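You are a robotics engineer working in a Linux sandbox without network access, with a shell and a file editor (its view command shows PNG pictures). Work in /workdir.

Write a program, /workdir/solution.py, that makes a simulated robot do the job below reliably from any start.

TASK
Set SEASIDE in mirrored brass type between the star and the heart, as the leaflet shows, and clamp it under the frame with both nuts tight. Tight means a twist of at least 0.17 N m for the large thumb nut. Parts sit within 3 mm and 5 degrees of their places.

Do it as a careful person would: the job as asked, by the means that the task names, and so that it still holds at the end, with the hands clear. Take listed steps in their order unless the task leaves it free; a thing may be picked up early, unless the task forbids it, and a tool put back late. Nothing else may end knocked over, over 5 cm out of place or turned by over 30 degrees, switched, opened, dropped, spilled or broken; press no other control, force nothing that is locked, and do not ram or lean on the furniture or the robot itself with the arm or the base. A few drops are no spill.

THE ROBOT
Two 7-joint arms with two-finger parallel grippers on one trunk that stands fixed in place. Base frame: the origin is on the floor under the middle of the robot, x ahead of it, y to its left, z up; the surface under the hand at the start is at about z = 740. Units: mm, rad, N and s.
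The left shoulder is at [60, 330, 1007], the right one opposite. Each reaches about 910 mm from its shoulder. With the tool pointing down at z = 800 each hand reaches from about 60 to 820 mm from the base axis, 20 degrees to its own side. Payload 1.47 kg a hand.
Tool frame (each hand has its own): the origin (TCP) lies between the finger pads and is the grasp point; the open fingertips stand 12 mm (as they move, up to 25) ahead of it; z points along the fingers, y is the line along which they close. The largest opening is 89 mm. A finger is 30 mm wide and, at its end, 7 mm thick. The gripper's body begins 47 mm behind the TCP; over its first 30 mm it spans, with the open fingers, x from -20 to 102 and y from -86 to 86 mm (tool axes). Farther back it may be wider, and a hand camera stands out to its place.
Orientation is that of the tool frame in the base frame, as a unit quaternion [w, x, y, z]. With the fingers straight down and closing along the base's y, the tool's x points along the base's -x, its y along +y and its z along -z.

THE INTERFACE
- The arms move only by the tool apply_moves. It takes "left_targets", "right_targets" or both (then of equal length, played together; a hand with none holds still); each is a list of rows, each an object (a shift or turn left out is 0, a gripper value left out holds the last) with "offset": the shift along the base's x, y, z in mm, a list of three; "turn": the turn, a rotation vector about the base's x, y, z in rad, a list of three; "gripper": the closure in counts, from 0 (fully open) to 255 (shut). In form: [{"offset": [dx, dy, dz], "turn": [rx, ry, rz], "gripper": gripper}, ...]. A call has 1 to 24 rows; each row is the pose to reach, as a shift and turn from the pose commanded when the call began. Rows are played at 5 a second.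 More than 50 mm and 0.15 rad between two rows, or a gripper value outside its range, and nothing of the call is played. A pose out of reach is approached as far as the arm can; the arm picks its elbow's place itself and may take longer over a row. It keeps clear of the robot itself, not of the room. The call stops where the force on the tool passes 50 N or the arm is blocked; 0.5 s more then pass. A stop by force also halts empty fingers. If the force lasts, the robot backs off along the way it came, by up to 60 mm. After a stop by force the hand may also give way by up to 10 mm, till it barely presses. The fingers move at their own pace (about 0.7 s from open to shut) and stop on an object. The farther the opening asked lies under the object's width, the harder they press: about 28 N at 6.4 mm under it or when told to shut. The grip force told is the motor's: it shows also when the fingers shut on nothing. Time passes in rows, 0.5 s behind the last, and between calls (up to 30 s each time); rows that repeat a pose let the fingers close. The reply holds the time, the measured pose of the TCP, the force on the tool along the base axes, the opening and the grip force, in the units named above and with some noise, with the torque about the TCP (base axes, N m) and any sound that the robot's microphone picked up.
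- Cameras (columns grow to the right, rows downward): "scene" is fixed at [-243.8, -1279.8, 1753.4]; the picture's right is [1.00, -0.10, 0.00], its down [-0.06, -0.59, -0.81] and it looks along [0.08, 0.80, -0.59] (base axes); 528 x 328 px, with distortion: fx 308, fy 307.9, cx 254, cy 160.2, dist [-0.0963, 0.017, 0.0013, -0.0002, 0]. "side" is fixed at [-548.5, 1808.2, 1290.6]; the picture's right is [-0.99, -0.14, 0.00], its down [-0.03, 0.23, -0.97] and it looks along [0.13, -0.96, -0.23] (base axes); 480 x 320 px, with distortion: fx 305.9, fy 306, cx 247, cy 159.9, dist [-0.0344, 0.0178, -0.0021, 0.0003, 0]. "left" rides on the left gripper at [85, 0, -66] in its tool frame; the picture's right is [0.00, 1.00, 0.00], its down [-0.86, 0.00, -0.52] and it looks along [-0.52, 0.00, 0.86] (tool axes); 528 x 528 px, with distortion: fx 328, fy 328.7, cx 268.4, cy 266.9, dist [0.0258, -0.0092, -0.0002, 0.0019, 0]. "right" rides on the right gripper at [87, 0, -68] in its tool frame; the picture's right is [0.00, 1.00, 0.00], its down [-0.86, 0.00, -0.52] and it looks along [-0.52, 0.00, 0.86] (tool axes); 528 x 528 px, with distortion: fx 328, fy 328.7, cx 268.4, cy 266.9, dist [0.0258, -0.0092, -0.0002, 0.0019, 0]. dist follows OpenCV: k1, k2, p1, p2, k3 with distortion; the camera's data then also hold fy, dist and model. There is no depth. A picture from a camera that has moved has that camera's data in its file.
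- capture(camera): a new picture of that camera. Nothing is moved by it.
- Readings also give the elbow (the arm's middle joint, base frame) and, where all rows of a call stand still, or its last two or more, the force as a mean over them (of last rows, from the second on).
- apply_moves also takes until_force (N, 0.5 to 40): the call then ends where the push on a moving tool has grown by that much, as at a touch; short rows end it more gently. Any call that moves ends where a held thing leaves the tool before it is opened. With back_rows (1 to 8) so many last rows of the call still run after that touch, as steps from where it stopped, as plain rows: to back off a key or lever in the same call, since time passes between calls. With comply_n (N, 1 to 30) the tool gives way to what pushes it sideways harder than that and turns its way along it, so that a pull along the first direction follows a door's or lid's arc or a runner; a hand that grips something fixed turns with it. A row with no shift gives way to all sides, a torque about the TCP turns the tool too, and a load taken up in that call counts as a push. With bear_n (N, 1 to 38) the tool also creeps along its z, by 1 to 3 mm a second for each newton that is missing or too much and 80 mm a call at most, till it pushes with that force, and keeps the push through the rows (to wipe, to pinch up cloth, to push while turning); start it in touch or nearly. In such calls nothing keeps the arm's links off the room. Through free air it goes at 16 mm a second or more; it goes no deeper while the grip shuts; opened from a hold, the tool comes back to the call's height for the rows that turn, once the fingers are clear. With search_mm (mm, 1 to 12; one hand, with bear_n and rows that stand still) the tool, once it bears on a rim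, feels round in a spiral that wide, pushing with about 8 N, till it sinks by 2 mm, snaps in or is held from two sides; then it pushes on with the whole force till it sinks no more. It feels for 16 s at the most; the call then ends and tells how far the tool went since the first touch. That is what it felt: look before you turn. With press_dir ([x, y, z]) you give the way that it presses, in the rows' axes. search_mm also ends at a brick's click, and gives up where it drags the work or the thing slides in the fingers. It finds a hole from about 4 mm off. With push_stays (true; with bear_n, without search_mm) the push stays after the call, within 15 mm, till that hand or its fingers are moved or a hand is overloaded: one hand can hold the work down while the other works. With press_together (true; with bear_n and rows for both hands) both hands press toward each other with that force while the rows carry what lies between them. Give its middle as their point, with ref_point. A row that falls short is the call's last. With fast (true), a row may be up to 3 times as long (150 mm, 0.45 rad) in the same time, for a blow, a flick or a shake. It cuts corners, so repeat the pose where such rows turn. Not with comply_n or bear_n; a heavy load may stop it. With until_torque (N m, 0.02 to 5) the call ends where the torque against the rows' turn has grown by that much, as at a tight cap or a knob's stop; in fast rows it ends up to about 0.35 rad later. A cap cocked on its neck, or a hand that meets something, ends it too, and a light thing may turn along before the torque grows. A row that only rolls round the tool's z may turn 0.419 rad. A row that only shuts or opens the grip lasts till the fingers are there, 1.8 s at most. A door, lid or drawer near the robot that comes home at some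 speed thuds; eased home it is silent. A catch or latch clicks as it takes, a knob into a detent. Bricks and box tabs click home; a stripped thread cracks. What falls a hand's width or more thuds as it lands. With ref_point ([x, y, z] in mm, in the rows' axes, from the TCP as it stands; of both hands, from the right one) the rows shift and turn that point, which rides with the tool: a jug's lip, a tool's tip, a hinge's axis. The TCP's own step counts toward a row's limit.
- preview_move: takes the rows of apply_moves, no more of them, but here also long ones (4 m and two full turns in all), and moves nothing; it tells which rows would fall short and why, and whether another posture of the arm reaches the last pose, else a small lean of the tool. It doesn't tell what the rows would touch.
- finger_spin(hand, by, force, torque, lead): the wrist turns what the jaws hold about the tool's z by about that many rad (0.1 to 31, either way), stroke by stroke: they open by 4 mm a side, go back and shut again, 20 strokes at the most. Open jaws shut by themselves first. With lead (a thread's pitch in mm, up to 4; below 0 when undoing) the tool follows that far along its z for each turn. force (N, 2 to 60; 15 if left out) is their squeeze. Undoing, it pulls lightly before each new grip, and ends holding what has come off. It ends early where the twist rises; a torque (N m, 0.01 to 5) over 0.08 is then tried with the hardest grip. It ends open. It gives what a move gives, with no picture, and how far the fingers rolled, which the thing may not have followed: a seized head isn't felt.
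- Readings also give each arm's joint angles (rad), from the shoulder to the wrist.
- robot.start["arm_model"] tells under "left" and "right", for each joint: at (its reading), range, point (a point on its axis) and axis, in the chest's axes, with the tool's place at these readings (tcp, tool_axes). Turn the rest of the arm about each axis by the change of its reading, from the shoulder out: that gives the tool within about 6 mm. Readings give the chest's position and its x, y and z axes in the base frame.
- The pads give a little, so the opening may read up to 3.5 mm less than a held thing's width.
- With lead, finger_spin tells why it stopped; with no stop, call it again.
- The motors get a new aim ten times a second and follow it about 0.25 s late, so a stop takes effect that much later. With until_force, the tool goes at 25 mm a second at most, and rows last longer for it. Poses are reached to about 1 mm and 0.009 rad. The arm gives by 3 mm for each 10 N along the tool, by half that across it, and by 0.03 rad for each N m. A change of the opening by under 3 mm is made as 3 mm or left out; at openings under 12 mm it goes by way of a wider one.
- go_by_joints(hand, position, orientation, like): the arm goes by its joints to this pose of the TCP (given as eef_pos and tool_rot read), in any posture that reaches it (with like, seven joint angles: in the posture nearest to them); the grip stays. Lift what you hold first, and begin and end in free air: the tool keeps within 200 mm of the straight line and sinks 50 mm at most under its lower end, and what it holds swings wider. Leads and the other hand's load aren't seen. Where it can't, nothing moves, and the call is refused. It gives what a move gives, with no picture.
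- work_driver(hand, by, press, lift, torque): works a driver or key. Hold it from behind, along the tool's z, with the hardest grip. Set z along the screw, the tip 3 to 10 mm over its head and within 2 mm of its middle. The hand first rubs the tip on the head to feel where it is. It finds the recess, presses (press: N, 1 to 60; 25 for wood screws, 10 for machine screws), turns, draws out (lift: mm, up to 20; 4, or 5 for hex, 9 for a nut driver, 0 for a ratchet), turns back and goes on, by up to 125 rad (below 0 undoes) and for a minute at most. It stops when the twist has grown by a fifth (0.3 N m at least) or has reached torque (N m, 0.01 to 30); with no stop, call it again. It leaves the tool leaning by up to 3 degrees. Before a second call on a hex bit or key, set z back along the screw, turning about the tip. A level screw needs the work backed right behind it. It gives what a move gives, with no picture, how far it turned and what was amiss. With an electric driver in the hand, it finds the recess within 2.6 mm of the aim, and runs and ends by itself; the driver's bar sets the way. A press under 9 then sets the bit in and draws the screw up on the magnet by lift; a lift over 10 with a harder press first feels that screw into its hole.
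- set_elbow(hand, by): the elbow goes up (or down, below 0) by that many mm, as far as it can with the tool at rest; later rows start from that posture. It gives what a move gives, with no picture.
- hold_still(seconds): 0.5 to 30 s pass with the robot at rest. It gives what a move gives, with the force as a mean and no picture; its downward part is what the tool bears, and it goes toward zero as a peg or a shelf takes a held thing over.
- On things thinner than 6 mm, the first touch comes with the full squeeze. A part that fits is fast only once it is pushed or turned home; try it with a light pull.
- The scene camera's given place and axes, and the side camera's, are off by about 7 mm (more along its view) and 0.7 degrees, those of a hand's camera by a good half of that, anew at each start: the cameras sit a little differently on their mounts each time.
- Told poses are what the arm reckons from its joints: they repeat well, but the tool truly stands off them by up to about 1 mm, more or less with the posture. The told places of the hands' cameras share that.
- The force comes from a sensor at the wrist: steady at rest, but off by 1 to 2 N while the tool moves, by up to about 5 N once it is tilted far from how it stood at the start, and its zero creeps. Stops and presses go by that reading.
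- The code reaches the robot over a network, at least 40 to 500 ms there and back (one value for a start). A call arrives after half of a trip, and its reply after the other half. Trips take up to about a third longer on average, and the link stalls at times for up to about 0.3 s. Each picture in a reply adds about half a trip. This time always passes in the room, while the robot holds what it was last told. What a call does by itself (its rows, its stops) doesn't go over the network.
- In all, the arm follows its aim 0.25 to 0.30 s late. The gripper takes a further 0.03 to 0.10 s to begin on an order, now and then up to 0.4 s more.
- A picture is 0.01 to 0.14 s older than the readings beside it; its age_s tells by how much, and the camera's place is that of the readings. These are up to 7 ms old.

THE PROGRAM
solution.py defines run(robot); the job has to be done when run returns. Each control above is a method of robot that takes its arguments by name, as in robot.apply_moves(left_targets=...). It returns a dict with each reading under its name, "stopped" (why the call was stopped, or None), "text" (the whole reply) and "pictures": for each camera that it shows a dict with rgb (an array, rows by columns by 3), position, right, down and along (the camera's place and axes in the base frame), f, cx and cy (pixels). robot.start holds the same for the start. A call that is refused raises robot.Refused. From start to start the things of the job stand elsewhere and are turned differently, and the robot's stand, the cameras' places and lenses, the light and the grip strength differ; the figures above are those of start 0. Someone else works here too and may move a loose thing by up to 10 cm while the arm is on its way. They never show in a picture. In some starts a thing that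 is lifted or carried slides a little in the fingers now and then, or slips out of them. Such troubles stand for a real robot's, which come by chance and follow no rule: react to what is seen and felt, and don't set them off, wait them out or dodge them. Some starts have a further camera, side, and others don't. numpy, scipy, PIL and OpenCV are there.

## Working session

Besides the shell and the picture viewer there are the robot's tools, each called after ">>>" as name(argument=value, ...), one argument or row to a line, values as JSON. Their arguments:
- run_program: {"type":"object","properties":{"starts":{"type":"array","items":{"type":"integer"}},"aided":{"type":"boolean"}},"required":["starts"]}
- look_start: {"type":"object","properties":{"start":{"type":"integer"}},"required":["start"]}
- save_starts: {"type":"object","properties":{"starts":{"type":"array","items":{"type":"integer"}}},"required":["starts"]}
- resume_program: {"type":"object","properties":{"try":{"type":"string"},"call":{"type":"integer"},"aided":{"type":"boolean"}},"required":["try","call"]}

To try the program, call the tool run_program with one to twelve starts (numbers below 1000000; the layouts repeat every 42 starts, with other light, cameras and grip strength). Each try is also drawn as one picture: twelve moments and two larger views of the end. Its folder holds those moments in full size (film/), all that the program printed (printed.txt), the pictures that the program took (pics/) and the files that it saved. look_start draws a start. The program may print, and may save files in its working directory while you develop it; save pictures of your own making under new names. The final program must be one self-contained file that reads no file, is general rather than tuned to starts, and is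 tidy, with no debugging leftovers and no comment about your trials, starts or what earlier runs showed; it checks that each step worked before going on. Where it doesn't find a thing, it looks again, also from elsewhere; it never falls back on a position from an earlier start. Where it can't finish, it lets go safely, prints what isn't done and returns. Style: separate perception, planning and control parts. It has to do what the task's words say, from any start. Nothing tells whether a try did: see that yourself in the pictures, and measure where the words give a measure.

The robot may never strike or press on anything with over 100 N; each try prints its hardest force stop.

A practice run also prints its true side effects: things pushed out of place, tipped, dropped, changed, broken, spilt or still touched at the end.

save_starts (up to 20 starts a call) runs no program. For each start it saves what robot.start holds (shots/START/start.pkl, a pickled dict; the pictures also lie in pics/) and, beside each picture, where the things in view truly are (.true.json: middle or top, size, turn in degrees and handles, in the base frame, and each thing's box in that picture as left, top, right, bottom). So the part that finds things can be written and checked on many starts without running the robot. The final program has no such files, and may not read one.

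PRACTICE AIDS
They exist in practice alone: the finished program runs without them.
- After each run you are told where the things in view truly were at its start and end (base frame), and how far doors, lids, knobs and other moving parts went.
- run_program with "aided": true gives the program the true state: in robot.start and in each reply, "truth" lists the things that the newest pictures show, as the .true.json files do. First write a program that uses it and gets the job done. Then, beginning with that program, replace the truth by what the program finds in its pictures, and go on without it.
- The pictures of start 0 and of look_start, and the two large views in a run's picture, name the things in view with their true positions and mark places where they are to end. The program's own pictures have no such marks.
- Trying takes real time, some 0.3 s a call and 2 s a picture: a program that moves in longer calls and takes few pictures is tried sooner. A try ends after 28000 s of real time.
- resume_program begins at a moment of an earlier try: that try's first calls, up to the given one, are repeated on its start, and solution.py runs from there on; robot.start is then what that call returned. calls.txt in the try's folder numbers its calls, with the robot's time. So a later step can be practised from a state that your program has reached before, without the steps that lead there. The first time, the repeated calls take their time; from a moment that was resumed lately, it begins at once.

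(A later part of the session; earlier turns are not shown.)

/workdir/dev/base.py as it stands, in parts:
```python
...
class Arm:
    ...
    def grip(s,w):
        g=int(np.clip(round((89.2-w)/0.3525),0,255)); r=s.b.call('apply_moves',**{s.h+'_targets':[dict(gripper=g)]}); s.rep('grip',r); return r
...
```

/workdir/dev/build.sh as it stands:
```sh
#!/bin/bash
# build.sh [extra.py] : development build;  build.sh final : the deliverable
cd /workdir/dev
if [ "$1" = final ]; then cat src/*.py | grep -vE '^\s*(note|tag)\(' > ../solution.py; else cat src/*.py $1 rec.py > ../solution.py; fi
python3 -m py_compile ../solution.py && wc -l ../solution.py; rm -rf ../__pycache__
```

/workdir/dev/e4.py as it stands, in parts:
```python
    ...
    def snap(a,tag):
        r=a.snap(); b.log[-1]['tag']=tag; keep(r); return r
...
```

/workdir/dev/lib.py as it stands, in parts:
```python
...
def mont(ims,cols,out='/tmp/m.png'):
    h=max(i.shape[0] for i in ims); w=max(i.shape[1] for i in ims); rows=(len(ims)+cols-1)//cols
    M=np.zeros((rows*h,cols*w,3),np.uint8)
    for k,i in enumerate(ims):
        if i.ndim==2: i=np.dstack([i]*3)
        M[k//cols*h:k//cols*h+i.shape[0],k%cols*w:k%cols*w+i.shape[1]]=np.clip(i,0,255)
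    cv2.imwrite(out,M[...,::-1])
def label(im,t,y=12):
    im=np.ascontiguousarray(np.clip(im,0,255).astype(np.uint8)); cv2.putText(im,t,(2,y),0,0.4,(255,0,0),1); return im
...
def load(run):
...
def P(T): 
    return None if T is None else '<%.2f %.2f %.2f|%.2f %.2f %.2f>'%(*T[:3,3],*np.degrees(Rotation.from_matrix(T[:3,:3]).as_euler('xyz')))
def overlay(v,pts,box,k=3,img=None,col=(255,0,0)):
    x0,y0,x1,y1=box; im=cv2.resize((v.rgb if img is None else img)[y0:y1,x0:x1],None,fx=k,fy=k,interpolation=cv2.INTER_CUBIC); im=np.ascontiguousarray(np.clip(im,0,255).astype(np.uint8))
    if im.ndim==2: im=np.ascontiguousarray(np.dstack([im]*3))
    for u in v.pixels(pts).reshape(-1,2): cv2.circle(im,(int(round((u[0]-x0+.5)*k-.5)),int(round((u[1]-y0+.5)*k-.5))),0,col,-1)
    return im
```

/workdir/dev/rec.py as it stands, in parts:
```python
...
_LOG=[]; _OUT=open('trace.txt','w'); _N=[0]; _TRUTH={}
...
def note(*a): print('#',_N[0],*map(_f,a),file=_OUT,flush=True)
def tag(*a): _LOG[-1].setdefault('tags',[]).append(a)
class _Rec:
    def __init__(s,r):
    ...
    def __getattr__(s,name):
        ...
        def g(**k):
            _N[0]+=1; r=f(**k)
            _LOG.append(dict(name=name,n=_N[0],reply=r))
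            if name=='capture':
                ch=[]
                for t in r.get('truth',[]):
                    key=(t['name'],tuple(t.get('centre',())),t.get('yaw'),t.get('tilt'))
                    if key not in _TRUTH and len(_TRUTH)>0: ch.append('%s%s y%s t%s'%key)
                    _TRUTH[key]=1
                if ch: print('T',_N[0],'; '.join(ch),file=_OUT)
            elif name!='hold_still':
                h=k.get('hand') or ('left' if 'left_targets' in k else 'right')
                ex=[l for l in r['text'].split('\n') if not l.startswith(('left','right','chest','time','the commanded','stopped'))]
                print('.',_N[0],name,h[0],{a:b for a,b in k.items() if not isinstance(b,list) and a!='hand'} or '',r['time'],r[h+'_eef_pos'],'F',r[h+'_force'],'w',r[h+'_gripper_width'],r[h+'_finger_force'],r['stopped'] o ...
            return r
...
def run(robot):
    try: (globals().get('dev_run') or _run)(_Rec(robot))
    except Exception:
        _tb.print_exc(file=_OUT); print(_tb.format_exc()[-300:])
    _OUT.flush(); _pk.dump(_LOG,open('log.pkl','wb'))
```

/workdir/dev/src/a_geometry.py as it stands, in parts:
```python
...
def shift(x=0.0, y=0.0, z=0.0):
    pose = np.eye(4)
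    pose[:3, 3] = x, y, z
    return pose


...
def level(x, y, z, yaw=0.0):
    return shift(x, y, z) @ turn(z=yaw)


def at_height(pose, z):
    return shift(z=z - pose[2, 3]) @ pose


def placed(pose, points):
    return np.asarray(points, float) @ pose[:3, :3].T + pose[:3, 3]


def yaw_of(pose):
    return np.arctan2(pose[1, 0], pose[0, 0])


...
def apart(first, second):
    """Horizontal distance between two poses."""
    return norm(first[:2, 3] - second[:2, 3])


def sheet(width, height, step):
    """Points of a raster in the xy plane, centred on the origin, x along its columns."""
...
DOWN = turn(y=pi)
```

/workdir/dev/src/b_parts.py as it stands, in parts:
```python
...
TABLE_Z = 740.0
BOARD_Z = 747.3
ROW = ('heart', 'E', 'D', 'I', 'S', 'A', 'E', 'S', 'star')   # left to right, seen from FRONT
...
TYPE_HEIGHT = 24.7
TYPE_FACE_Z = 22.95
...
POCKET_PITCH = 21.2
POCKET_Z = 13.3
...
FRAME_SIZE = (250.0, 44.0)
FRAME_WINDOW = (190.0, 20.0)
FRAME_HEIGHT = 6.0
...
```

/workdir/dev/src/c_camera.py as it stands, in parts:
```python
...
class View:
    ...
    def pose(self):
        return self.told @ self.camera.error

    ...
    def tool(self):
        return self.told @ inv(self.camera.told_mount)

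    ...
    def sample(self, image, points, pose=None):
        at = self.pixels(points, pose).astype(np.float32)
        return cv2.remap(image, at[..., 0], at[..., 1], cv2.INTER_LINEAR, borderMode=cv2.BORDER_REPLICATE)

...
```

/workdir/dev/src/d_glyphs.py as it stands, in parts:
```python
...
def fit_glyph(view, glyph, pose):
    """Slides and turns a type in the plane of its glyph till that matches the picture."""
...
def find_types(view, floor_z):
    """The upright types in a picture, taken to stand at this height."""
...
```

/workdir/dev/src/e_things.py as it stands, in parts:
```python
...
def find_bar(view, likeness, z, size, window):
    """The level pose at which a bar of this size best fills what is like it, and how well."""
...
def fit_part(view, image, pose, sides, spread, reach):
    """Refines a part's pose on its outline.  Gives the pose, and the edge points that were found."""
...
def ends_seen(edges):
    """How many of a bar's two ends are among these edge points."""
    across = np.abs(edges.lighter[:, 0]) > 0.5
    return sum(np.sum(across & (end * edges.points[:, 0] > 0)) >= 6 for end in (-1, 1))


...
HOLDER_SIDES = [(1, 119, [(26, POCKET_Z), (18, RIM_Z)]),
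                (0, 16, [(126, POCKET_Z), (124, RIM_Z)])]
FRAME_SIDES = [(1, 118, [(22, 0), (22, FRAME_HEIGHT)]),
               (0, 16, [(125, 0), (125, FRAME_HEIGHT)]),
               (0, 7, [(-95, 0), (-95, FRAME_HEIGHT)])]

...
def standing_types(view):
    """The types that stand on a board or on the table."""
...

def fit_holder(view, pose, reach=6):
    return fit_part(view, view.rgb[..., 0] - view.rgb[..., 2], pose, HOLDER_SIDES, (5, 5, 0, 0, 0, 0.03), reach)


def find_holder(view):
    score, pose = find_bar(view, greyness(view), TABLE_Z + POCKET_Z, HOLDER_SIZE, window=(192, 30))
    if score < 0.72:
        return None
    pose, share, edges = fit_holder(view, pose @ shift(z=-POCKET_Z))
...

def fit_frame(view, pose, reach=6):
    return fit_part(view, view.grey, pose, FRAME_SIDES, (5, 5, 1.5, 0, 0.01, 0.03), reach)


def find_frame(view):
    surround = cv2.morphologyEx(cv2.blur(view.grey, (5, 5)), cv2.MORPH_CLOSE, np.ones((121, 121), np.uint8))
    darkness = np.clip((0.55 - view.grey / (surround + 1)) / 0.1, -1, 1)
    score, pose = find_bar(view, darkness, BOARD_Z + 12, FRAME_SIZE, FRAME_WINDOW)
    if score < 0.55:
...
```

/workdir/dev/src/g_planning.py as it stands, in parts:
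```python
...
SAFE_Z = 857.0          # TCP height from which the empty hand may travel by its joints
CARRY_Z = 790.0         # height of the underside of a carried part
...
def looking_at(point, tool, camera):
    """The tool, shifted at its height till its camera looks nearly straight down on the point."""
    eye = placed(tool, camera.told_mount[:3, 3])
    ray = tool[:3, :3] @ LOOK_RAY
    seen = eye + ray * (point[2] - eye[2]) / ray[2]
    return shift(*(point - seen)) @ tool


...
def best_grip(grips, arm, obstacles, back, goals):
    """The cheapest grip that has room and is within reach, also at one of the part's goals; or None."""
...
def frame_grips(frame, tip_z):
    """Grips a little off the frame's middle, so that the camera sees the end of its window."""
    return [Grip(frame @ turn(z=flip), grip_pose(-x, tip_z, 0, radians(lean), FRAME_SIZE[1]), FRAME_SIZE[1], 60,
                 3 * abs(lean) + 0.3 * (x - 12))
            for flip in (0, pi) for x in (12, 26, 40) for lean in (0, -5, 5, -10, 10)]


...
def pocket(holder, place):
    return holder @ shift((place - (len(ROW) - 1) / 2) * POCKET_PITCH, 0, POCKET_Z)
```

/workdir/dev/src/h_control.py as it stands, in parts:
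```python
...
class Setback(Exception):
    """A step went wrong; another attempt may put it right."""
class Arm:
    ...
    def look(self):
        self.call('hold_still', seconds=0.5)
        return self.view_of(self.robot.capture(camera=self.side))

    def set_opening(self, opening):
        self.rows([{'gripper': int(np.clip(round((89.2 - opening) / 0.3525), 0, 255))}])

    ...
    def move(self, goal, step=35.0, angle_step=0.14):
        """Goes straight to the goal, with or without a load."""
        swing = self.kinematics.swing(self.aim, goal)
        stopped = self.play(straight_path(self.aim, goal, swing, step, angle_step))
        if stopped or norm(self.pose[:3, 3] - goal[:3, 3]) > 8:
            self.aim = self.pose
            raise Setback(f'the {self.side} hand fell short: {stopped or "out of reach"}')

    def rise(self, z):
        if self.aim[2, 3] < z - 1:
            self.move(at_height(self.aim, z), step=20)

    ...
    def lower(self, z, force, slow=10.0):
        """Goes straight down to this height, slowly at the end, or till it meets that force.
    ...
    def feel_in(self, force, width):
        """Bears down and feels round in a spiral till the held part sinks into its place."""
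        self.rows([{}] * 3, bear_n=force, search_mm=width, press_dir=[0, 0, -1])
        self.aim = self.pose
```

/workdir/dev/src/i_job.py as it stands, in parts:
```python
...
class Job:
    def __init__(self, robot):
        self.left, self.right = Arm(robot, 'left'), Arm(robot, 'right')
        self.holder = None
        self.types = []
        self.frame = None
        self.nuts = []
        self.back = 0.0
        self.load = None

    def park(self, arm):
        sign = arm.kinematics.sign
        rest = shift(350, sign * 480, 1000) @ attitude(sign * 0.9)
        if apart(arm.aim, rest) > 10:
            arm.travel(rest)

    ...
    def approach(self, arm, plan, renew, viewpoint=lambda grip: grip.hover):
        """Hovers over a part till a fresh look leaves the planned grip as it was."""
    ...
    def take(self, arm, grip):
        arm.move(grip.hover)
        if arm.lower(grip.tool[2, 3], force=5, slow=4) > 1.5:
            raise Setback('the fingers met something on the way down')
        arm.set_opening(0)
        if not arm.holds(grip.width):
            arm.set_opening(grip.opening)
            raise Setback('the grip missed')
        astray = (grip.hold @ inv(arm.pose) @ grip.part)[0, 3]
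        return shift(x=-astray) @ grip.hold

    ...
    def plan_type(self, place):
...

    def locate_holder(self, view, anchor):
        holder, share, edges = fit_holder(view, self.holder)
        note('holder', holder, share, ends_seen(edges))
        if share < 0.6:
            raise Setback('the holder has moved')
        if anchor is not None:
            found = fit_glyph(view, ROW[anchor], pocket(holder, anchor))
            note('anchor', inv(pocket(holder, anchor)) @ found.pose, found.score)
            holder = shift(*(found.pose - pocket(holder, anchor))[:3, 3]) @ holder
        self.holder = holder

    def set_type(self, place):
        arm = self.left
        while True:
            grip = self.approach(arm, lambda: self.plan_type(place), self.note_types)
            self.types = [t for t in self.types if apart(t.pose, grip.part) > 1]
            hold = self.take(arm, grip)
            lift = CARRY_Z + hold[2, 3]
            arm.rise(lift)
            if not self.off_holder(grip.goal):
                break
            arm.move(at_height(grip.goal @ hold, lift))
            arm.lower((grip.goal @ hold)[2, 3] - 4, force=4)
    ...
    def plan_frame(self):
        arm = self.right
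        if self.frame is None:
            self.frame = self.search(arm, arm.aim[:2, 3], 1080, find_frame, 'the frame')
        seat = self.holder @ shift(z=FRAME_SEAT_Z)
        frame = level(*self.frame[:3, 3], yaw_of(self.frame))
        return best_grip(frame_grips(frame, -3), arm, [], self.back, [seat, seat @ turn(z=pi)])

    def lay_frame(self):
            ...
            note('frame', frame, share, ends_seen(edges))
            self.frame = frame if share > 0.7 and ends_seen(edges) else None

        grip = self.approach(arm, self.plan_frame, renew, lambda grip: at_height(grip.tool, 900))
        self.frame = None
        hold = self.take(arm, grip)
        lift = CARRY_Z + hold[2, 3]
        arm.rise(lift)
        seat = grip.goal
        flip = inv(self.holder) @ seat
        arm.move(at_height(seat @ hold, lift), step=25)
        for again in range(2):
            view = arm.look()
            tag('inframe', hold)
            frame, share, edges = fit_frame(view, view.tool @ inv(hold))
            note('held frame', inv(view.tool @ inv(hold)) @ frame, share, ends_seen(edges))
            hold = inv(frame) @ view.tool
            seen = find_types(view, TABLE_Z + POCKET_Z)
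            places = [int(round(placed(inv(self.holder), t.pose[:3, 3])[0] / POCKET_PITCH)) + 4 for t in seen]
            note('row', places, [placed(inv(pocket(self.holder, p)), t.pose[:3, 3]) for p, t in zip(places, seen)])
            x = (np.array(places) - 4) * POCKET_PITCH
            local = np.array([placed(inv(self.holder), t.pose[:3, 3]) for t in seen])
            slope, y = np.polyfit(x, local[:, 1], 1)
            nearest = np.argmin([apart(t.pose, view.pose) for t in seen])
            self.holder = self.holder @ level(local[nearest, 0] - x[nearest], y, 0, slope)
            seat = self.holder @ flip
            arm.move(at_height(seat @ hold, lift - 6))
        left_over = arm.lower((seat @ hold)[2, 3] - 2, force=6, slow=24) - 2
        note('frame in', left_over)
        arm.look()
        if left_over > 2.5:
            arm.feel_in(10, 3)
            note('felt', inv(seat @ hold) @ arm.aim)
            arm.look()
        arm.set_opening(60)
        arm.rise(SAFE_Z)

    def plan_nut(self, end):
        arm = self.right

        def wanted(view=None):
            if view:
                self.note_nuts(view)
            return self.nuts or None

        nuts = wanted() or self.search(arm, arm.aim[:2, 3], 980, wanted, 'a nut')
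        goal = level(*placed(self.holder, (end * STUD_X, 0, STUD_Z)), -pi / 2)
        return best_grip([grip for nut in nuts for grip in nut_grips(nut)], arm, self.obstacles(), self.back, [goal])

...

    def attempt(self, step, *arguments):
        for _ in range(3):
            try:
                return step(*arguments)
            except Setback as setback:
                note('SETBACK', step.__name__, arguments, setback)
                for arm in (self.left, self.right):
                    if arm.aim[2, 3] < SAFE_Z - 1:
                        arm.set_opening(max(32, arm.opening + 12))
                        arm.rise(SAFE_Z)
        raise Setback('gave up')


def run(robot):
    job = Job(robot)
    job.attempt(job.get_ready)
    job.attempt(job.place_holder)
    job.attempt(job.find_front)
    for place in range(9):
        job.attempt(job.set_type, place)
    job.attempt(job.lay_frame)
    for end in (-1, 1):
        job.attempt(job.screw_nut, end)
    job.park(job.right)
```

View /tmp/m.png

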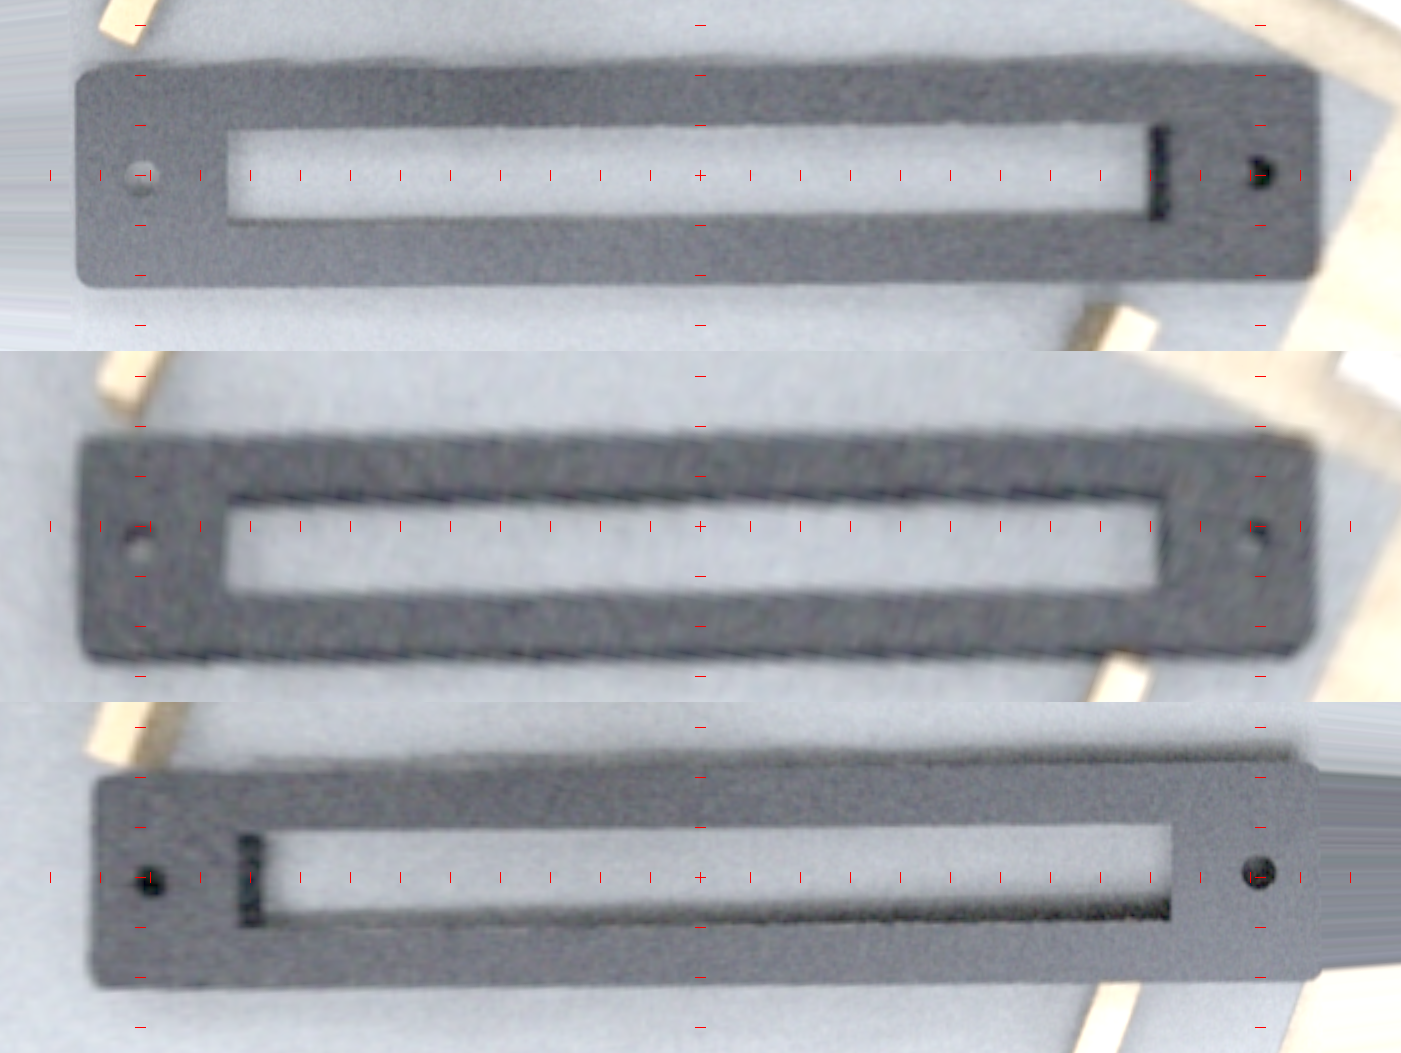

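```bash
cd /workdir/dev && cat > t21.py <<'E'
from lib import *
V=load('012')
ims=[]
for n,v in V.items():
    for t in v.tags:
        if t[0] in('inhand','rim'):
            g,hold=t[1],t[2]
            T=v.tool@inv(hold)
            f=fit_glyph(v,g,T)
            print(n,t[0],g,P(inv(T)@f.pose),'%.2f'%f.score, 'hold',P(hold))
            box=[(x,y,z) for x in(-9,9) for y in(-9,9) for z in np.arange(7,23.1,1)]+[(x,y,22.95) for x in np.arange(-9,9.1,1) for y in(-9,9)]+[(y,x,22.95) for x in np.arange(-9,9.1,1) for y in(-9,9)]
            ims.append(label(overlay(v,placed(T,box),(208,300,328,450),k=2.6 if 0 else 3),'%d %s %s'%(n,t[0],g)))
mont(ims[:10],5)
E
python3 t21.py; grep -E '^#' ../runs/012_start0/trace.txt | grep -E 'insert|felt|SETB' | cut -c1-120
```

```text
50 inhand heart <-1.98 -0.57 0.00|0.00 0.00 9.62> 0.00 hold <6.74 -0.00 34.46|180.00 0.00 -0.00>
65 inhand E <0.83 0.12 0.00|0.00 0.00 0.31> 0.79 hold <7.28 0.00 34.46|180.00 0.00 180.00>
81 inhand D <0.00 0.00 0.00|-0.00 0.00 0.00> 0.00 hold <6.28 0.00 34.46|180.00 0.00 180.00>
96 inhand I <-0.41 0.23 -0.00|0.00 0.00 0.83> 0.80 hold <6.55 0.00 34.46|180.00 0.00 180.00>
121 inhand S <-1.30 -0.01 0.00|0.00 0.00 0.13> 0.56 hold <7.23 -0.00 34.46|180.00 0.00 -0.00>
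137 inhand A <1.43 0.23 0.00|0.00 0.00 -0.17> 0.71 hold <7.32 0.00 34.46|180.00 0.00 180.00>
141 rim A <1.41 0.21 -0.00|-0.00 0.00 -0.09> 0.83 hold <7.32 0.00 34.46|180.00 0.00 180.00>
156 inhand E <-0.30 -0.05 0.00|0.00 0.00 -0.08> 0.57 hold <6.71 -0.00 34.46|180.00 0.00 -0.00>
171 inhand S <-1.32 0.00 -0.00|0.00 0.00 0.74> 0.47 hold <6.58 -0.00 34.46|180.00 0.00 -0.00>
175 rim S <-1.32 0.00 -0.00|0.00 0.00 0.96> 0.76 hold <6.58 -0.00 34.46|180.00 0.00 -0.00>
190 inhand star <1.65 0.04 0.00|0.00 0.00 -1.51> 0.62 hold <7.00 0.00 34.46|180.00 0.00 180.00>
194 rim star <1.50 0.11 0.00|0.00 0.00 -0.41> 0.88 hold <7.00 0.00 34.46|180.00 0.00 180.00>
# 52 insert heart 0.64
# 67 insert E 0.34
# 83 insert D 2.34
# 98 insert I 0.74
# 108 SETBACK set_type [4] the left hand fell short: stopped in row 3 (left hand): the held thing left the tool; the com
# 123 insert S 0.14
# 139 insert A 7.24
# 142 felt <6.0 0.9 -0.2|0.1 0.2 -0.4>
# 158 insert E 0.34
# 173 insert S 5.24
# 176 felt <0.4 -3.9 -0.6|-0.9 -0.1 -0.4>
# 192 insert star 5.54
# 195 felt <0.9 0.4 -0.2|-0.2 0.0 -0.2>
# 206 SETBACK lay_frame [] the grip missed
# 221 SETBACK lay_frame [] the right hand fell short: stopped in row 7 (right hand): the held thing left the tool; the c
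# 272 SETBACK lay_frame [] the frame is not to be seen
```

View /tmp/m.png

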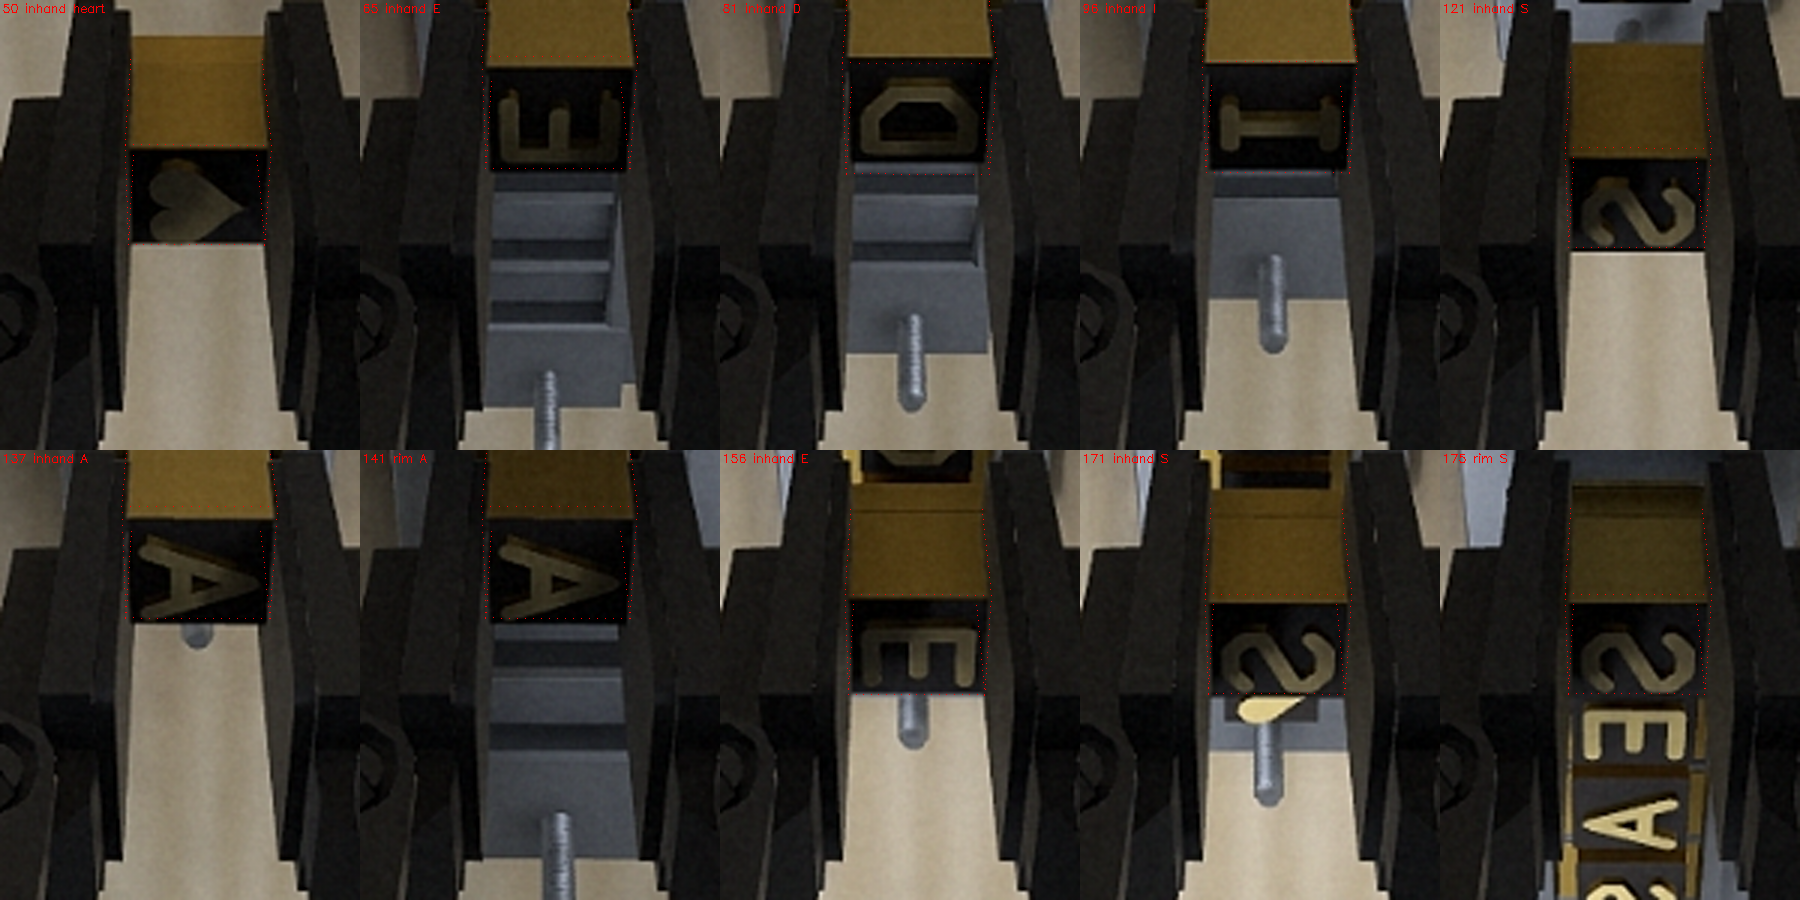

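```bash
cd /workdir/dev && cat > t21.py <<'E'
from lib import *
V=load('012')
L=pickle.load(open('../runs/012_start0/log.pkl','rb'))
for n,v in V.items():
    for t in v.tags:
        if t[0] in('inhand','rim'):
            g,hold=t[1],t[2]
            T=v.tool@inv(hold)
            s=np.sign(placed(inv(T),v.pose[:3,3])[0])
            pts=sheet(40,10,0.1)+(0,0,TYPE_FACE_Z); pts[...,0]*=s
            rgb=v.sample(v.rgb,placed(T,pts)).mean(0); x=pts[0,:,0]*s
            b=rgb[:,0]-rgb[:,2]; d=b[8:]-b[:-8]; xm=x[4:-4]
            k=np.argmax(d*(np.abs(xm-9)<5)); 
            gr=rgb.mean(1); d2=gr[:-8]-gr[8:]; k2=np.argmax(d2*(np.abs(xm+9)<4))
            k3=np.argmax(np.abs(d)*(xm>15))
            tr=[q for q in v.truth if 'type' in q['name'] and norm(np.array(q['centre'])[:2]-T[:2,3])<8 and q['centre'][2]>768]
            print(n,t[0],g,'s',s,'near %.1f far %.1f'%(s*(xm[k]-9),s*(xm[k2]+9)),'truth-T',[placed(inv(T),q['centre'])-(0,0,12.35) for q in tr],[q['tilt'] for q in tr])
E
python3 t21.py; sed -n '/^. 12[5-9] /,/^. 143/p' ../runs/012_start0/trace.txt | cut -c1-150
```

```text
50 inhand heart s 1.0 near -0.7 far 0.2 truth-T [array([-1.26,  1.03, -0.23])] [0]
65 inhand E s -1.0 near 1.6 far 0.8 truth-T [array([ 2.17,  0.58, -0.91])] [0]
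81 inhand D s -1.0 near -0.8 far -2.0 truth-T [array([ 1.61,  0.41, -2.95])] [0]
96 inhand I s -1.0 near 0.1 far -0.4 truth-T [array([ 0.91,  0.45, -0.89])] [0]
121 inhand S s 1.0 near -1.7 far -0.9 truth-T [array([-1.55,  1.29,  0.68])] [0]
137 inhand A s -1.0 near 1.7 far 1.1 truth-T [array([2.07, 0.41, 0.03])] [0]
141 rim A s -1.0 near 1.7 far 1.1 truth-T [array([2.17, 0.31, 0.02])] [0]
156 inhand E s 1.0 near -0.7 far 0.2 truth-T [array([-0.65,  0.75, -0.32])] [0]
171 inhand S s 1.0 near -1.4 far -0.6 truth-T [array([-2.06,  0.92, -0.32])] [0]
175 rim S s 1.0 near -1.4 far -3.3 truth-T [array([-1.92,  0.92,  0.44])] [0]
190 inhand star s -1.0 near 1.9 far 1.1 truth-T [array([ 1.58,  1.14, -0.77])] [0]
194 rim star s -1.0 near 1.8 far 1.1 truth-T [array([ 2.37,  0.61, -0.48])] [0]
. 125 apply_moves l  210.6 [400.4, 19.8, 857.2] F [-0.3, -0.4, -0.1] w 29.9 0.0  
. 126 go_by_joints l  212.0 [542.7, 213.5, 856.7] F [-0.2, -0.6, -0.1] w 29.9 0.1  
. 127 apply_moves l  212.9 [542.8, 213.3, 856.8] F [-0.1, -0.6, 0.3] w 29.9 0.1  
T 129 letter s type(399.0, 11.0, 766.0) y87.0 t0
# 129 plan <540.7 219.5 747.3|0.0 0.0 -90.1> <7.0 0.0 34.5|180.0 0.0 180.0> 30 6.52
. 130 apply_moves l  215.8 [540.7, 212.5, 856.7] F [0.1, -0.4, 0.3] w 29.9 0.1  
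. 131 apply_moves l {'until_force': 5} 219.9 [540.8, 212.4, 781.9] F [0.0, -0.6, 0.2] w 29.9 0.0  
. 132 apply_moves l  220.9 [540.8, 212.3, 782.0] F [0.0, -0.6, 0.2] w 18.0 27.6  
. 133 apply_moves l  222.2 [540.5, 212.4, 824.2] F [0.0, -0.7, -0.5] w 18.0 27.6  
. 134 apply_moves l  226.9 [421.6, 97.9, 824.7] F [0.2, -0.5, -0.4] w 18.0 28.0  
. 135 apply_moves l  228.2 [403.9, 80.4, 823.8] F [0.2, -0.4, -0.6] w 18.0 27.8  
T 137 letter a type(404.0, 75.0, 803.0) y86.0 t0
# 137 holder <400.1 15.7 740.0|0.0 0.0 86.4> 0.97 1
# 137 anchor <-0.0 0.0 0.0|0.0 0.0 0.0> 0.00
. 138 apply_moves l  230.7 [401.0, 44.1, 824.3] F [0.1, -0.6, -0.5] w 18.0 28.0  
. 139 apply_moves l {'until_force': 5} 233.0 [402.4, 44.0, 795.0] F [0.3, -0.4, 0.3] w 18.0 27.8 stopped in row 9 (left hand): the force on the tool c
# 139 insert A 7.24
T 141 letter a type(402.0, 39.0, 773.0) y86.0 t0
. 142 apply_moves l {'bear_n': 8, 'search_mm': 3} 241.9 [400.6, 38.3, 788.0] F [0.0, -0.7, 0.9] w 18.0 28.0 stopped in row 3 (left hand): it sank and 
# 142 felt <6.0 0.9 -0.2|0.1 0.2 -0.4>
. 143 apply_moves l  243.0 [400.6, 38.3, 787.9] F [0.0, -0.6, 0.1] w 29.9 0.1  
```

```bash
cd /workdir/dev && cat > t22.py <<'E'
from lib import *
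V=load('012')
R=[]
for n,v in V.items():
    if v.side!='left' or abs(v.tool[2,3]-857)>3: continue
    for t in standing_types(v):
        if abs(t.pose[2,3]-747.3)>1 or t.pose[0,3]<500: continue
        tr=[q for q in v.truth if 'type' in q['name'] and norm(np.array(q['centre'])[:2]-t.pose[:2,3])<6 and len(q['centre'])==3 and q['centre'][2]<762 and q['size'][0]<40]
        if not tr: continue
        e=v.tool[:3,:3].T@np.r_[t.pose[:2,3]-tr[0]['centre'][:2],0]
        ray=placed(inv(v.tool),placed(t.pose,(0,0,24.7)))-placed(inv(v.tool),v.pose[:3,3])
        R.append((n,np.degrees(yaw_of(v.tool@DOWN)),ray[0]/ray[2],ray[1]/ray[2],e[0],e[1]))
R=np.array(R)
for n in np.unique(R[:,0]):
    r=R[R[:,0]==n]; 
    if len(r)>=3:
        A=np.c_[np.ones(len(r)),r[:,2]]; c=np.linalg.lstsq(A,r[:,4],rcond=None)[0]
        A=np.c_[np.ones(len(r)),r[:,3]]; d=np.linalg.lstsq(A,r[:,5],rcond=None)[0]
        print(n,'yaw %.0f'%r[0,1],len(r),'x: const,slope',c,'y:',d)
print(V[50].camera.error[:3,3],np.degrees(Rotation.from_matrix(V[50].camera.error[:3,:3]).as_rotvec()))
E
python3 t22.py
```

```text
42.0 yaw 94 7 x: const,slope [ 0.14 -0.96] y: [-0.86 -0.08]
58.0 yaw -179 8 x: const,slope [ 1.42 -0.55] y: [-0.51  0.04]
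73.0 yaw -30 4 x: const,slope [-0.18 -0.76] y: [0.83 0.12]
89.0 yaw 84 4 x: const,slope [-0.29 -0.56] y: [-0.79 -0.19]
104.0 yaw 90 5 x: const,slope [ 0.12 -1.  ] y: [-0.97 -0.82]
114.0 yaw -180 6 x: const,slope [ 1.33 -0.98] y: [-0.69 -0.46]
[ -2.49   1.11 -11.91] [-0.09  0.22 -0.17]
```

```bash
cd /workdir/dev && python3 - <<'E'
import re
def sub(f,a,b,c=1):
    s=open('src/'+f).read(); assert a in s,(f,a); open('src/'+f,'w').write(s.replace(a,b,c))
sub('b_parts.py','FRAME_WINDOW = (190.0, 20.0)','FRAME_WINDOW = (188.6, 18.8)')
sub('e_things.py','''               (0, 7, [(-95, 0), (-95, FRAME_HEIGHT)])]''','''               (1, 91, [(-FRAME_WINDOW[1] / 2, 0), (-FRAME_WINDOW[1] / 2, FRAME_HEIGHT)]),
               (0, 7, [(-FRAME_WINDOW[0] / 2, 0), (-FRAME_WINDOW[0] / 2, FRAME_HEIGHT)])]''')
sub('e_things.py','''def fit_holder(view, pose, reach=6):
    return fit_part(view, view.rgb[..., 0] - view.rgb[..., 2], pose, HOLDER_SIDES, (5, 5, 0, 0, 0, 0.03), reach)
''','''def fit_holder(view, pose, reach=6):
    """As fit_part.  The holder's place along its length stays as it is unless an end is seen."""
    image = view.rgb[..., 0] - view.rgb[..., 2]
    fitted, share, edges = fit_part(view, image, pose, HOLDER_SIDES, (5, 5, 0, 0, 0, 0.03), reach)
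    if not ends_seen(edges):
        fitted = fitted @ shift(x=(inv(fitted) @ pose)[0, 3])
    return fitted, share, edges
''')
sub('e_things.py','''def fit_frame(view, pose, reach=6):
    return fit_part(view, view.grey, pose, FRAME_SIDES, (5, 5, 1.5, 0, 0.01, 0.03), reach)
''','''def fit_frame(view, pose, reach=6):
    """As fit_part, for the frame at rest: shadows fringe it, so its height and tilt are left alone."""
    return fit_part(view, view.grey, pose, FRAME_SIDES, (5, 5, 0, 0, 0, 0.03), reach)


def fit_held_frame(view, pose, reach=12):
    return fit_part(view, view.grey, pose, FRAME_SIDES, (3, 1, 5, 0.01, 0.04, 0.01), reach)
''')
sub('g_planning.py',"for flip in (0, pi) for x in (12, 26, 40) for lean in (0, -5, 5, -10, 10)]","for flip in (0, pi) for x in (28, 14, 42) for lean in (0, -5, 5, -10, 10)]")
sub('g_planning.py',"3 * abs(lean) + 0.3 * (x - 12))","3 * abs(lean) + 0.3 * abs(x - 28))")
s=open('src/i_job.py').read()
a=s.index('    def locate_holder'); b=s.index('    def set_type')
s=s[:a]+'''    def locate_holder(self, view, anchor):
        holder, share, edges = fit_holder(view, self.holder)
        note('holder', holder, share, ends_seen(edges))
        if share < 0.6:
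            raise Setback('the holder has moved')
        if anchor is not None:
            found = max((fit_glyph(view, ROW[anchor], pocket(holder, anchor) @ shift(x)) for x in (0, -2, 2, -4, 4)),
                        key=lambda t: t.score)
            note('anchor', inv(pocket(holder, anchor)) @ found.pose, found.score)
            holder = shift(*(found.pose - pocket(holder, anchor))[:3, 3]) @ holder
        self.holder = holder

'''+s[b:]
s=s.replace("grip = self.approach(arm, lambda: self.plan_type(place), self.note_types)","""grip = self.approach(arm, lambda: self.plan_type(place), self.note_types,
                                 lambda grip: looking_at(placed(grip.part, (0, 0, TYPE_HEIGHT)), at_height(grip.tool, 840), arm.camera))""")
s=s.replace("        arm.move(grip.hover)\n","        arm.move(at_height(grip.tool, min(SAFE_Z, arm.aim[2, 3])))\n")
s=s.replace("""        frame = level(*self.frame[:3, 3], yaw_of(self.frame))
        return best_grip(frame_grips(frame, -3), arm""","""        frame = level(*self.frame[:2, 3], BOARD_Z + 5, yaw_of(self.frame))
        return best_grip(frame_grips(frame, -3.8), arm""")
a=s.index('        seat = grip.goal\n'); b=s.index('    def plan_nut')
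s=s[:a]+'''        seat = grip.goal
        flip = inv(self.holder) @ seat

        def held(view, hold):
            tag('inframe', hold)
            frame, share, edges = fit_held_frame(view, view.tool @ inv(hold))
            note('held frame', inv(view.tool @ inv(hold)) @ frame, share, ends_seen(edges))
            return inv(frame) @ view.tool

        hold = held(arm.look(), hold)
        arm.move(at_height(seat, CARRY_Z) @ shift(y=55 * np.sign(seat[0, 1])) @ hold, step=25)
        hold = held(arm.look(), hold)
        arm.move(at_height(seat, CARRY_Z) @ hold, step=25)
        for again in range(3):
            view = arm.look()
            held(view, hold)
            seen = find_types(view, TABLE_Z + POCKET_Z)
            places = [int(round(placed(inv(self.holder), t.pose[:3, 3])[0] / POCKET_PITCH)) + 4 for t in seen]
            note('row', places, [placed(inv(pocket(self.holder, p)), t.pose[:3, 3])[:2] for p, t in zip(places, seen)])
            x = (np.array(places) - 4) * POCKET_PITCH
            local = np.array([placed(inv(self.holder), t.pose[:3, 3]) for t in seen])
            slope, y = np.polyfit(x, local[:, 1], 1)
            nearest = np.argmin([apart(t.pose, view.pose) for t in seen])
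            self.holder = self.holder @ level(local[nearest, 0] - x[nearest], y, 0, slope)
            seat = self.holder @ flip
            note('off', inv(seat) @ view.tool @ inv(hold))
            arm.move(at_height(seat, 783) @ hold)
        left_over = arm.lower((seat @ hold)[2, 3] - 2, force=4, slow=26) - 2
        note('frame in', left_over, inv(seat) @ arm.pose @ inv(hold))
        held(arm.look(), hold)
        if left_over > 2.5:
            arm.feel_in(6, 3)
            note('felt', inv(seat @ hold) @ arm.aim)
            held(arm.look(), hold)
        arm.set_opening(60)
        arm.rise(SAFE_Z)
        arm.look()

'''+s[b:]
a=s.index('    def attempt(')
s=s[:a]+'''    def attempt(self, step, *arguments):
        for _ in range(4):
            tag('snapshot', self)
            try:
                return getattr(self, step)(*arguments)
            except Setback as setback:
                note('SETBACK', step, arguments, setback)
                for arm in (self.left, self.right):
                    if arm.aim[2, 3] < SAFE_Z - 1:
                        arm.set_opening(max(32, arm.opening + 12))
                        arm.rise(SAFE_Z)
        raise Setback('gave up')

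    def work(self):
        while self.steps:
            self.attempt(*self.steps[0])
            self.steps.pop(0)
        self.park(self.right)


def run(robot):
    Job(robot).work()
'''
s=s.replace("        self.load = None\n","        self.load = None\n        self.steps = [('get_ready',), ('place_holder',), ('find_front',), *(('set_type', p) for p in range(9)), ('lay_frame',), ('screw_nut', -1), ('screw_nut', 1)]\n")
open('src/i_job.py','w').write(s)
s=open('rec.py').read()
s=s.replace("def tag(*a): _LOG[-1].setdefault('tags',[]).append(a)\n",'''_SNAP={}
def _ser(o):
    if isinstance(o,_Rec): return ('@robot',)
    if isinstance(o,(np.ndarray,np.generic,int,float,str,bool,type(None))): return o.copy() if isinstance(o,np.ndarray) else o
    if isinstance(o,dict): return {k:_ser(v) for k,v in o.items() if k not in('pictures','truth','text')}
    if isinstance(o,(list,tuple,set)): return type(o)(_ser(v) for v in o)
    return ('@obj',type(o).__name__,_ser(vars(o)))
def _des(o,robot):
    if isinstance(o,tuple) and len(o) and isinstance(o[0],str) and o[0]=='@robot': return robot
    if isinstance(o,tuple) and len(o) and isinstance(o[0],str) and o[0]=='@obj':
        x=object.__new__(globals()[o[1]]); vars(x).update(_des(o[2],robot)); return x
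    if isinstance(o,dict): return {k:_des(v,robot) for k,v in o.items()}
    if isinstance(o,(list,tuple,set)): return type(o)(_des(v,robot) for v in o)
    return o
def tag(*a):
    if a[0]=='snapshot': _SNAP[_N[0]]=_ser(a[1]); note('snapshot',*getattr(a[1],'steps',[()])[0]); return
    _LOG[-1].setdefault('tags',[]).append(_ser(a))
''')
s=s.replace("_OUT.flush(); _pk.dump(_LOG,open('log.pkl','wb'))","_OUT.flush(); _pk.dump(_LOG,open('log.pkl','wb')); _pk.dump(_SNAP,open('snap.pkl','wb'))")
s=s.replace("r['stopped'] or '',ex or ''","(r['stopped'] or '').split('; the commanded')[0].replace('stopped in ','').replace(' (left hand)','').replace(' (right hand)','').replace('the force on the tool changed by as much as was asked','TOUCH'),ex or ''")
open('rec.py','w').write(s)
E
cat > resume.sh <<'E'
#!/bin/bash
# resume.sh RUNDIRPREFIX CALL [extra.py] : dev build that restores the snapshot at that call
cd /workdir/dev
python3 - "$1" "$2" <<'P'
import sys,glob,pickle,base64,zlib
d=sorted(glob.glob('/workdir/runs/'+sys.argv[1]+'*'))[0]; n=int(sys.argv[2]); S=pickle.load(open(d+'/snap.pkl','rb'))
b=base64.b64encode(zlib.compress(pickle.dumps(S[n]))).decode()
open('/tmp/resume_extra.py','w').write(f'''
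def restored(robot):
    import base64,zlib,pickle
    _N[0]={n}
    return _des(pickle.loads(zlib.decompress(base64.b64decode("{b}"))),robot)
def dev_run(robot):
    restored(robot).work()
''')
print(d)
P
[ -n "$3" ] && cat $3 >> /tmp/resume_extra.py
./build.sh /tmp/resume_extra.py
E
chmod +x resume.sh; ./build.sh; python3 - <<'E'
import json,glob
for s in range(0,12):
    t=json.load(open(f'/workdir/shots/{s}/pics/000_scene.true.json')) if glob.glob(f'/workdir/shots/{s}/pics/000_scene.true.json') else None
    if t:
        t=t if isinstance(t,list) else t.get('things',t)
        print(s,[(q['name'],q['centre'],q['yaw'],q['tilt']) for q in t if 'frame' in q['name']])
E
```

```text
1361 ../solution.py
0 [('clamp frame', [666.0, -290.0, 756.0], -111.0, 2)]
1 [('clamp frame', [661.0, -385.0, 756.0], -66.0, 2)]
2 [('clamp frame', [662.0, -381.0, 759.0], -89.0, 0)]
3 [('clamp frame', [711.0, -376.0, 759.0], -91.0, 0)]
4 [('clamp frame', [651.0, -368.0, 759.0], -98.0, 0)]
5 [('clamp frame', [722.0, -320.0, 759.0], -89.0, 0)]
6 [('clamp frame', [749.0, -367.0, 759.0], -89.0, 0)]
7 [('clamp frame', [708.0, -384.0, 759.0], -96.0, 0)]
8 [('clamp frame', [749.0, -270.0, 759.0], -84.0, 0)]
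9 [('clamp frame', [692.0, -273.0, 759.0], -90.0, 0)]
10 [('clamp frame', [665.0, -330.0, 759.0], -90.0, 0)]
11 [('clamp frame', [647.0, -374.0, 759.0], -90.0, 0)]
```

>>> run_program(
  starts=[2],
  aided=true,
)

```text
start 2: the program ran to its end; ended at 17 s after 14 calls; force stops 0; side effects: none; picture: runs/013_start2/film.png
truly, at the start (base frame, mm): type holder middle [611.0, -126.0, 760.0], turned 22.0 degrees; star type middle [612.0, 118.0, 760.0], turned -90.0 degrees; letter s type middle [674.0, 184.0, 760.0], turned -79.0 degrees; letter e type middle [540.0, 298.0, 760.0], turned -82.0 degrees; letter a type middle [540.0, 118.0, 760.0], turned -90.0 degrees; letter s type middle [623.0, 224.0, 760.0], turned -108.0 degrees; letter i type middle [540.0, 238.0, 760.0], turned -96.0 degrees; letter d type middle [684.0, 238.0, 760.0], turned 90.0 degrees; letter e type middle [612.0, 178.0, 760.0], turned -180.0 degrees; heart type middle [540.0, 178.0, 760.0], turned -85.0 degrees; clamp frame middle [662.0, -381.0, 759.0], turned -89.0 degrees; large thumb nut middle [560.0, -313.0, 758.0], turned -89.0 degrees; large thumb nut middle [544.0, -361.0, 758.0], turned 9.0 degrees; type board middle [610.0, 220.0, 744.0], turned -90.0 degrees; letter t type middle [612.0, 298.0, 760.0], turned 85.0 degrees; letter f type middle [684.0, 118.0, 760.0], turned -90.0 degrees
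truly, at the end (base frame, mm): type holder middle [611.0, -126.0, 760.0], turned 22.0 degrees; star type middle [612.0, 118.0, 760.0], turned -90.0 degrees; letter s type middle [674.0, 184.0, 760.0], turned -79.0 degrees; letter e type middle [540.0, 298.0, 760.0], turned -82.0 degrees; letter a type middle [540.0, 118.0, 760.0], turned -90.0 degrees; letter s type middle [623.0, 224.0, 760.0], turned -108.0 degrees; letter i type middle [540.0, 238.0, 760.0], turned -96.0 degrees; letter d type middle [684.0, 238.0, 760.0], turned 90.0 degrees; letter e type middle [612.0, 178.0, 760.0], turned -180.0 degrees; heart type middle [540.0, 178.0, 760.0], turned -85.0 degrees; clamp frame middle [662.0, -381.0, 759.0], turned -89.0 degrees; large thumb nut middle [560.0, -313.0, 758.0], turned -89.0 degrees; large thumb nut middle [544.0, -361.0, 758.0], turned 9.0 degrees; letter t type middle [612.0, 298.0, 760.0], turned 85.0 degrees; type board middle [610.0, 220.0, 744.0], turned -90.0 degrees; letter r type middle [684.0, 298.0, 760.0], turned -90.0 degrees
guments)
           ~~~~~~~~~~~~~~~~~~~^^^^^^^^^^^^
  File "solution.py", line 1076, in place_holder
    y = (np.mean([t.pose[1, 3] for t in self.types]) + self.frame[1, 3]) / 2
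                                                       ~~~~~~~~~~^^^^^^
TypeError: 'NoneType' object is not subscriptable
```

```bash
cd /workdir/dev && cat > t23.py <<'E'
from lib import *
V=load('013')
ims=[]
for n,v in V.items():
    if v.side!='right': continue
    surround = cv2.morphologyEx(cv2.blur(v.grey, (5, 5)), cv2.MORPH_CLOSE, np.ones((121, 121), np.uint8))
    darkness = np.clip((0.55 - v.grey / (surround + 1)) / 0.1, -1, 1)
    score, pose = find_bar(v, darkness, BOARD_Z + 12, FRAME_SIZE, FRAME_WINDOW)
    p,share,e=fit_frame(v,pose@shift(z=-6))
    print(n,score,P(pose),P(p),share,ends_seen(e))
    ims.append(overlay(v,placed(p,e.points),(0,60,528,330),k=2))
mont(ims,1)
E
python3 t23.py
```

```text
4 0.9123990535736084 <657.50 -382.50 759.30|0.00 0.00 90.00> <661.53 -383.38 753.30|0.00 0.00 91.25> 0.9375 1
7 0.954561710357666 <660.00 -382.50 759.30|0.00 0.00 93.00> <661.71 -382.71 753.30|0.00 0.00 91.31> 0.9375 1
```

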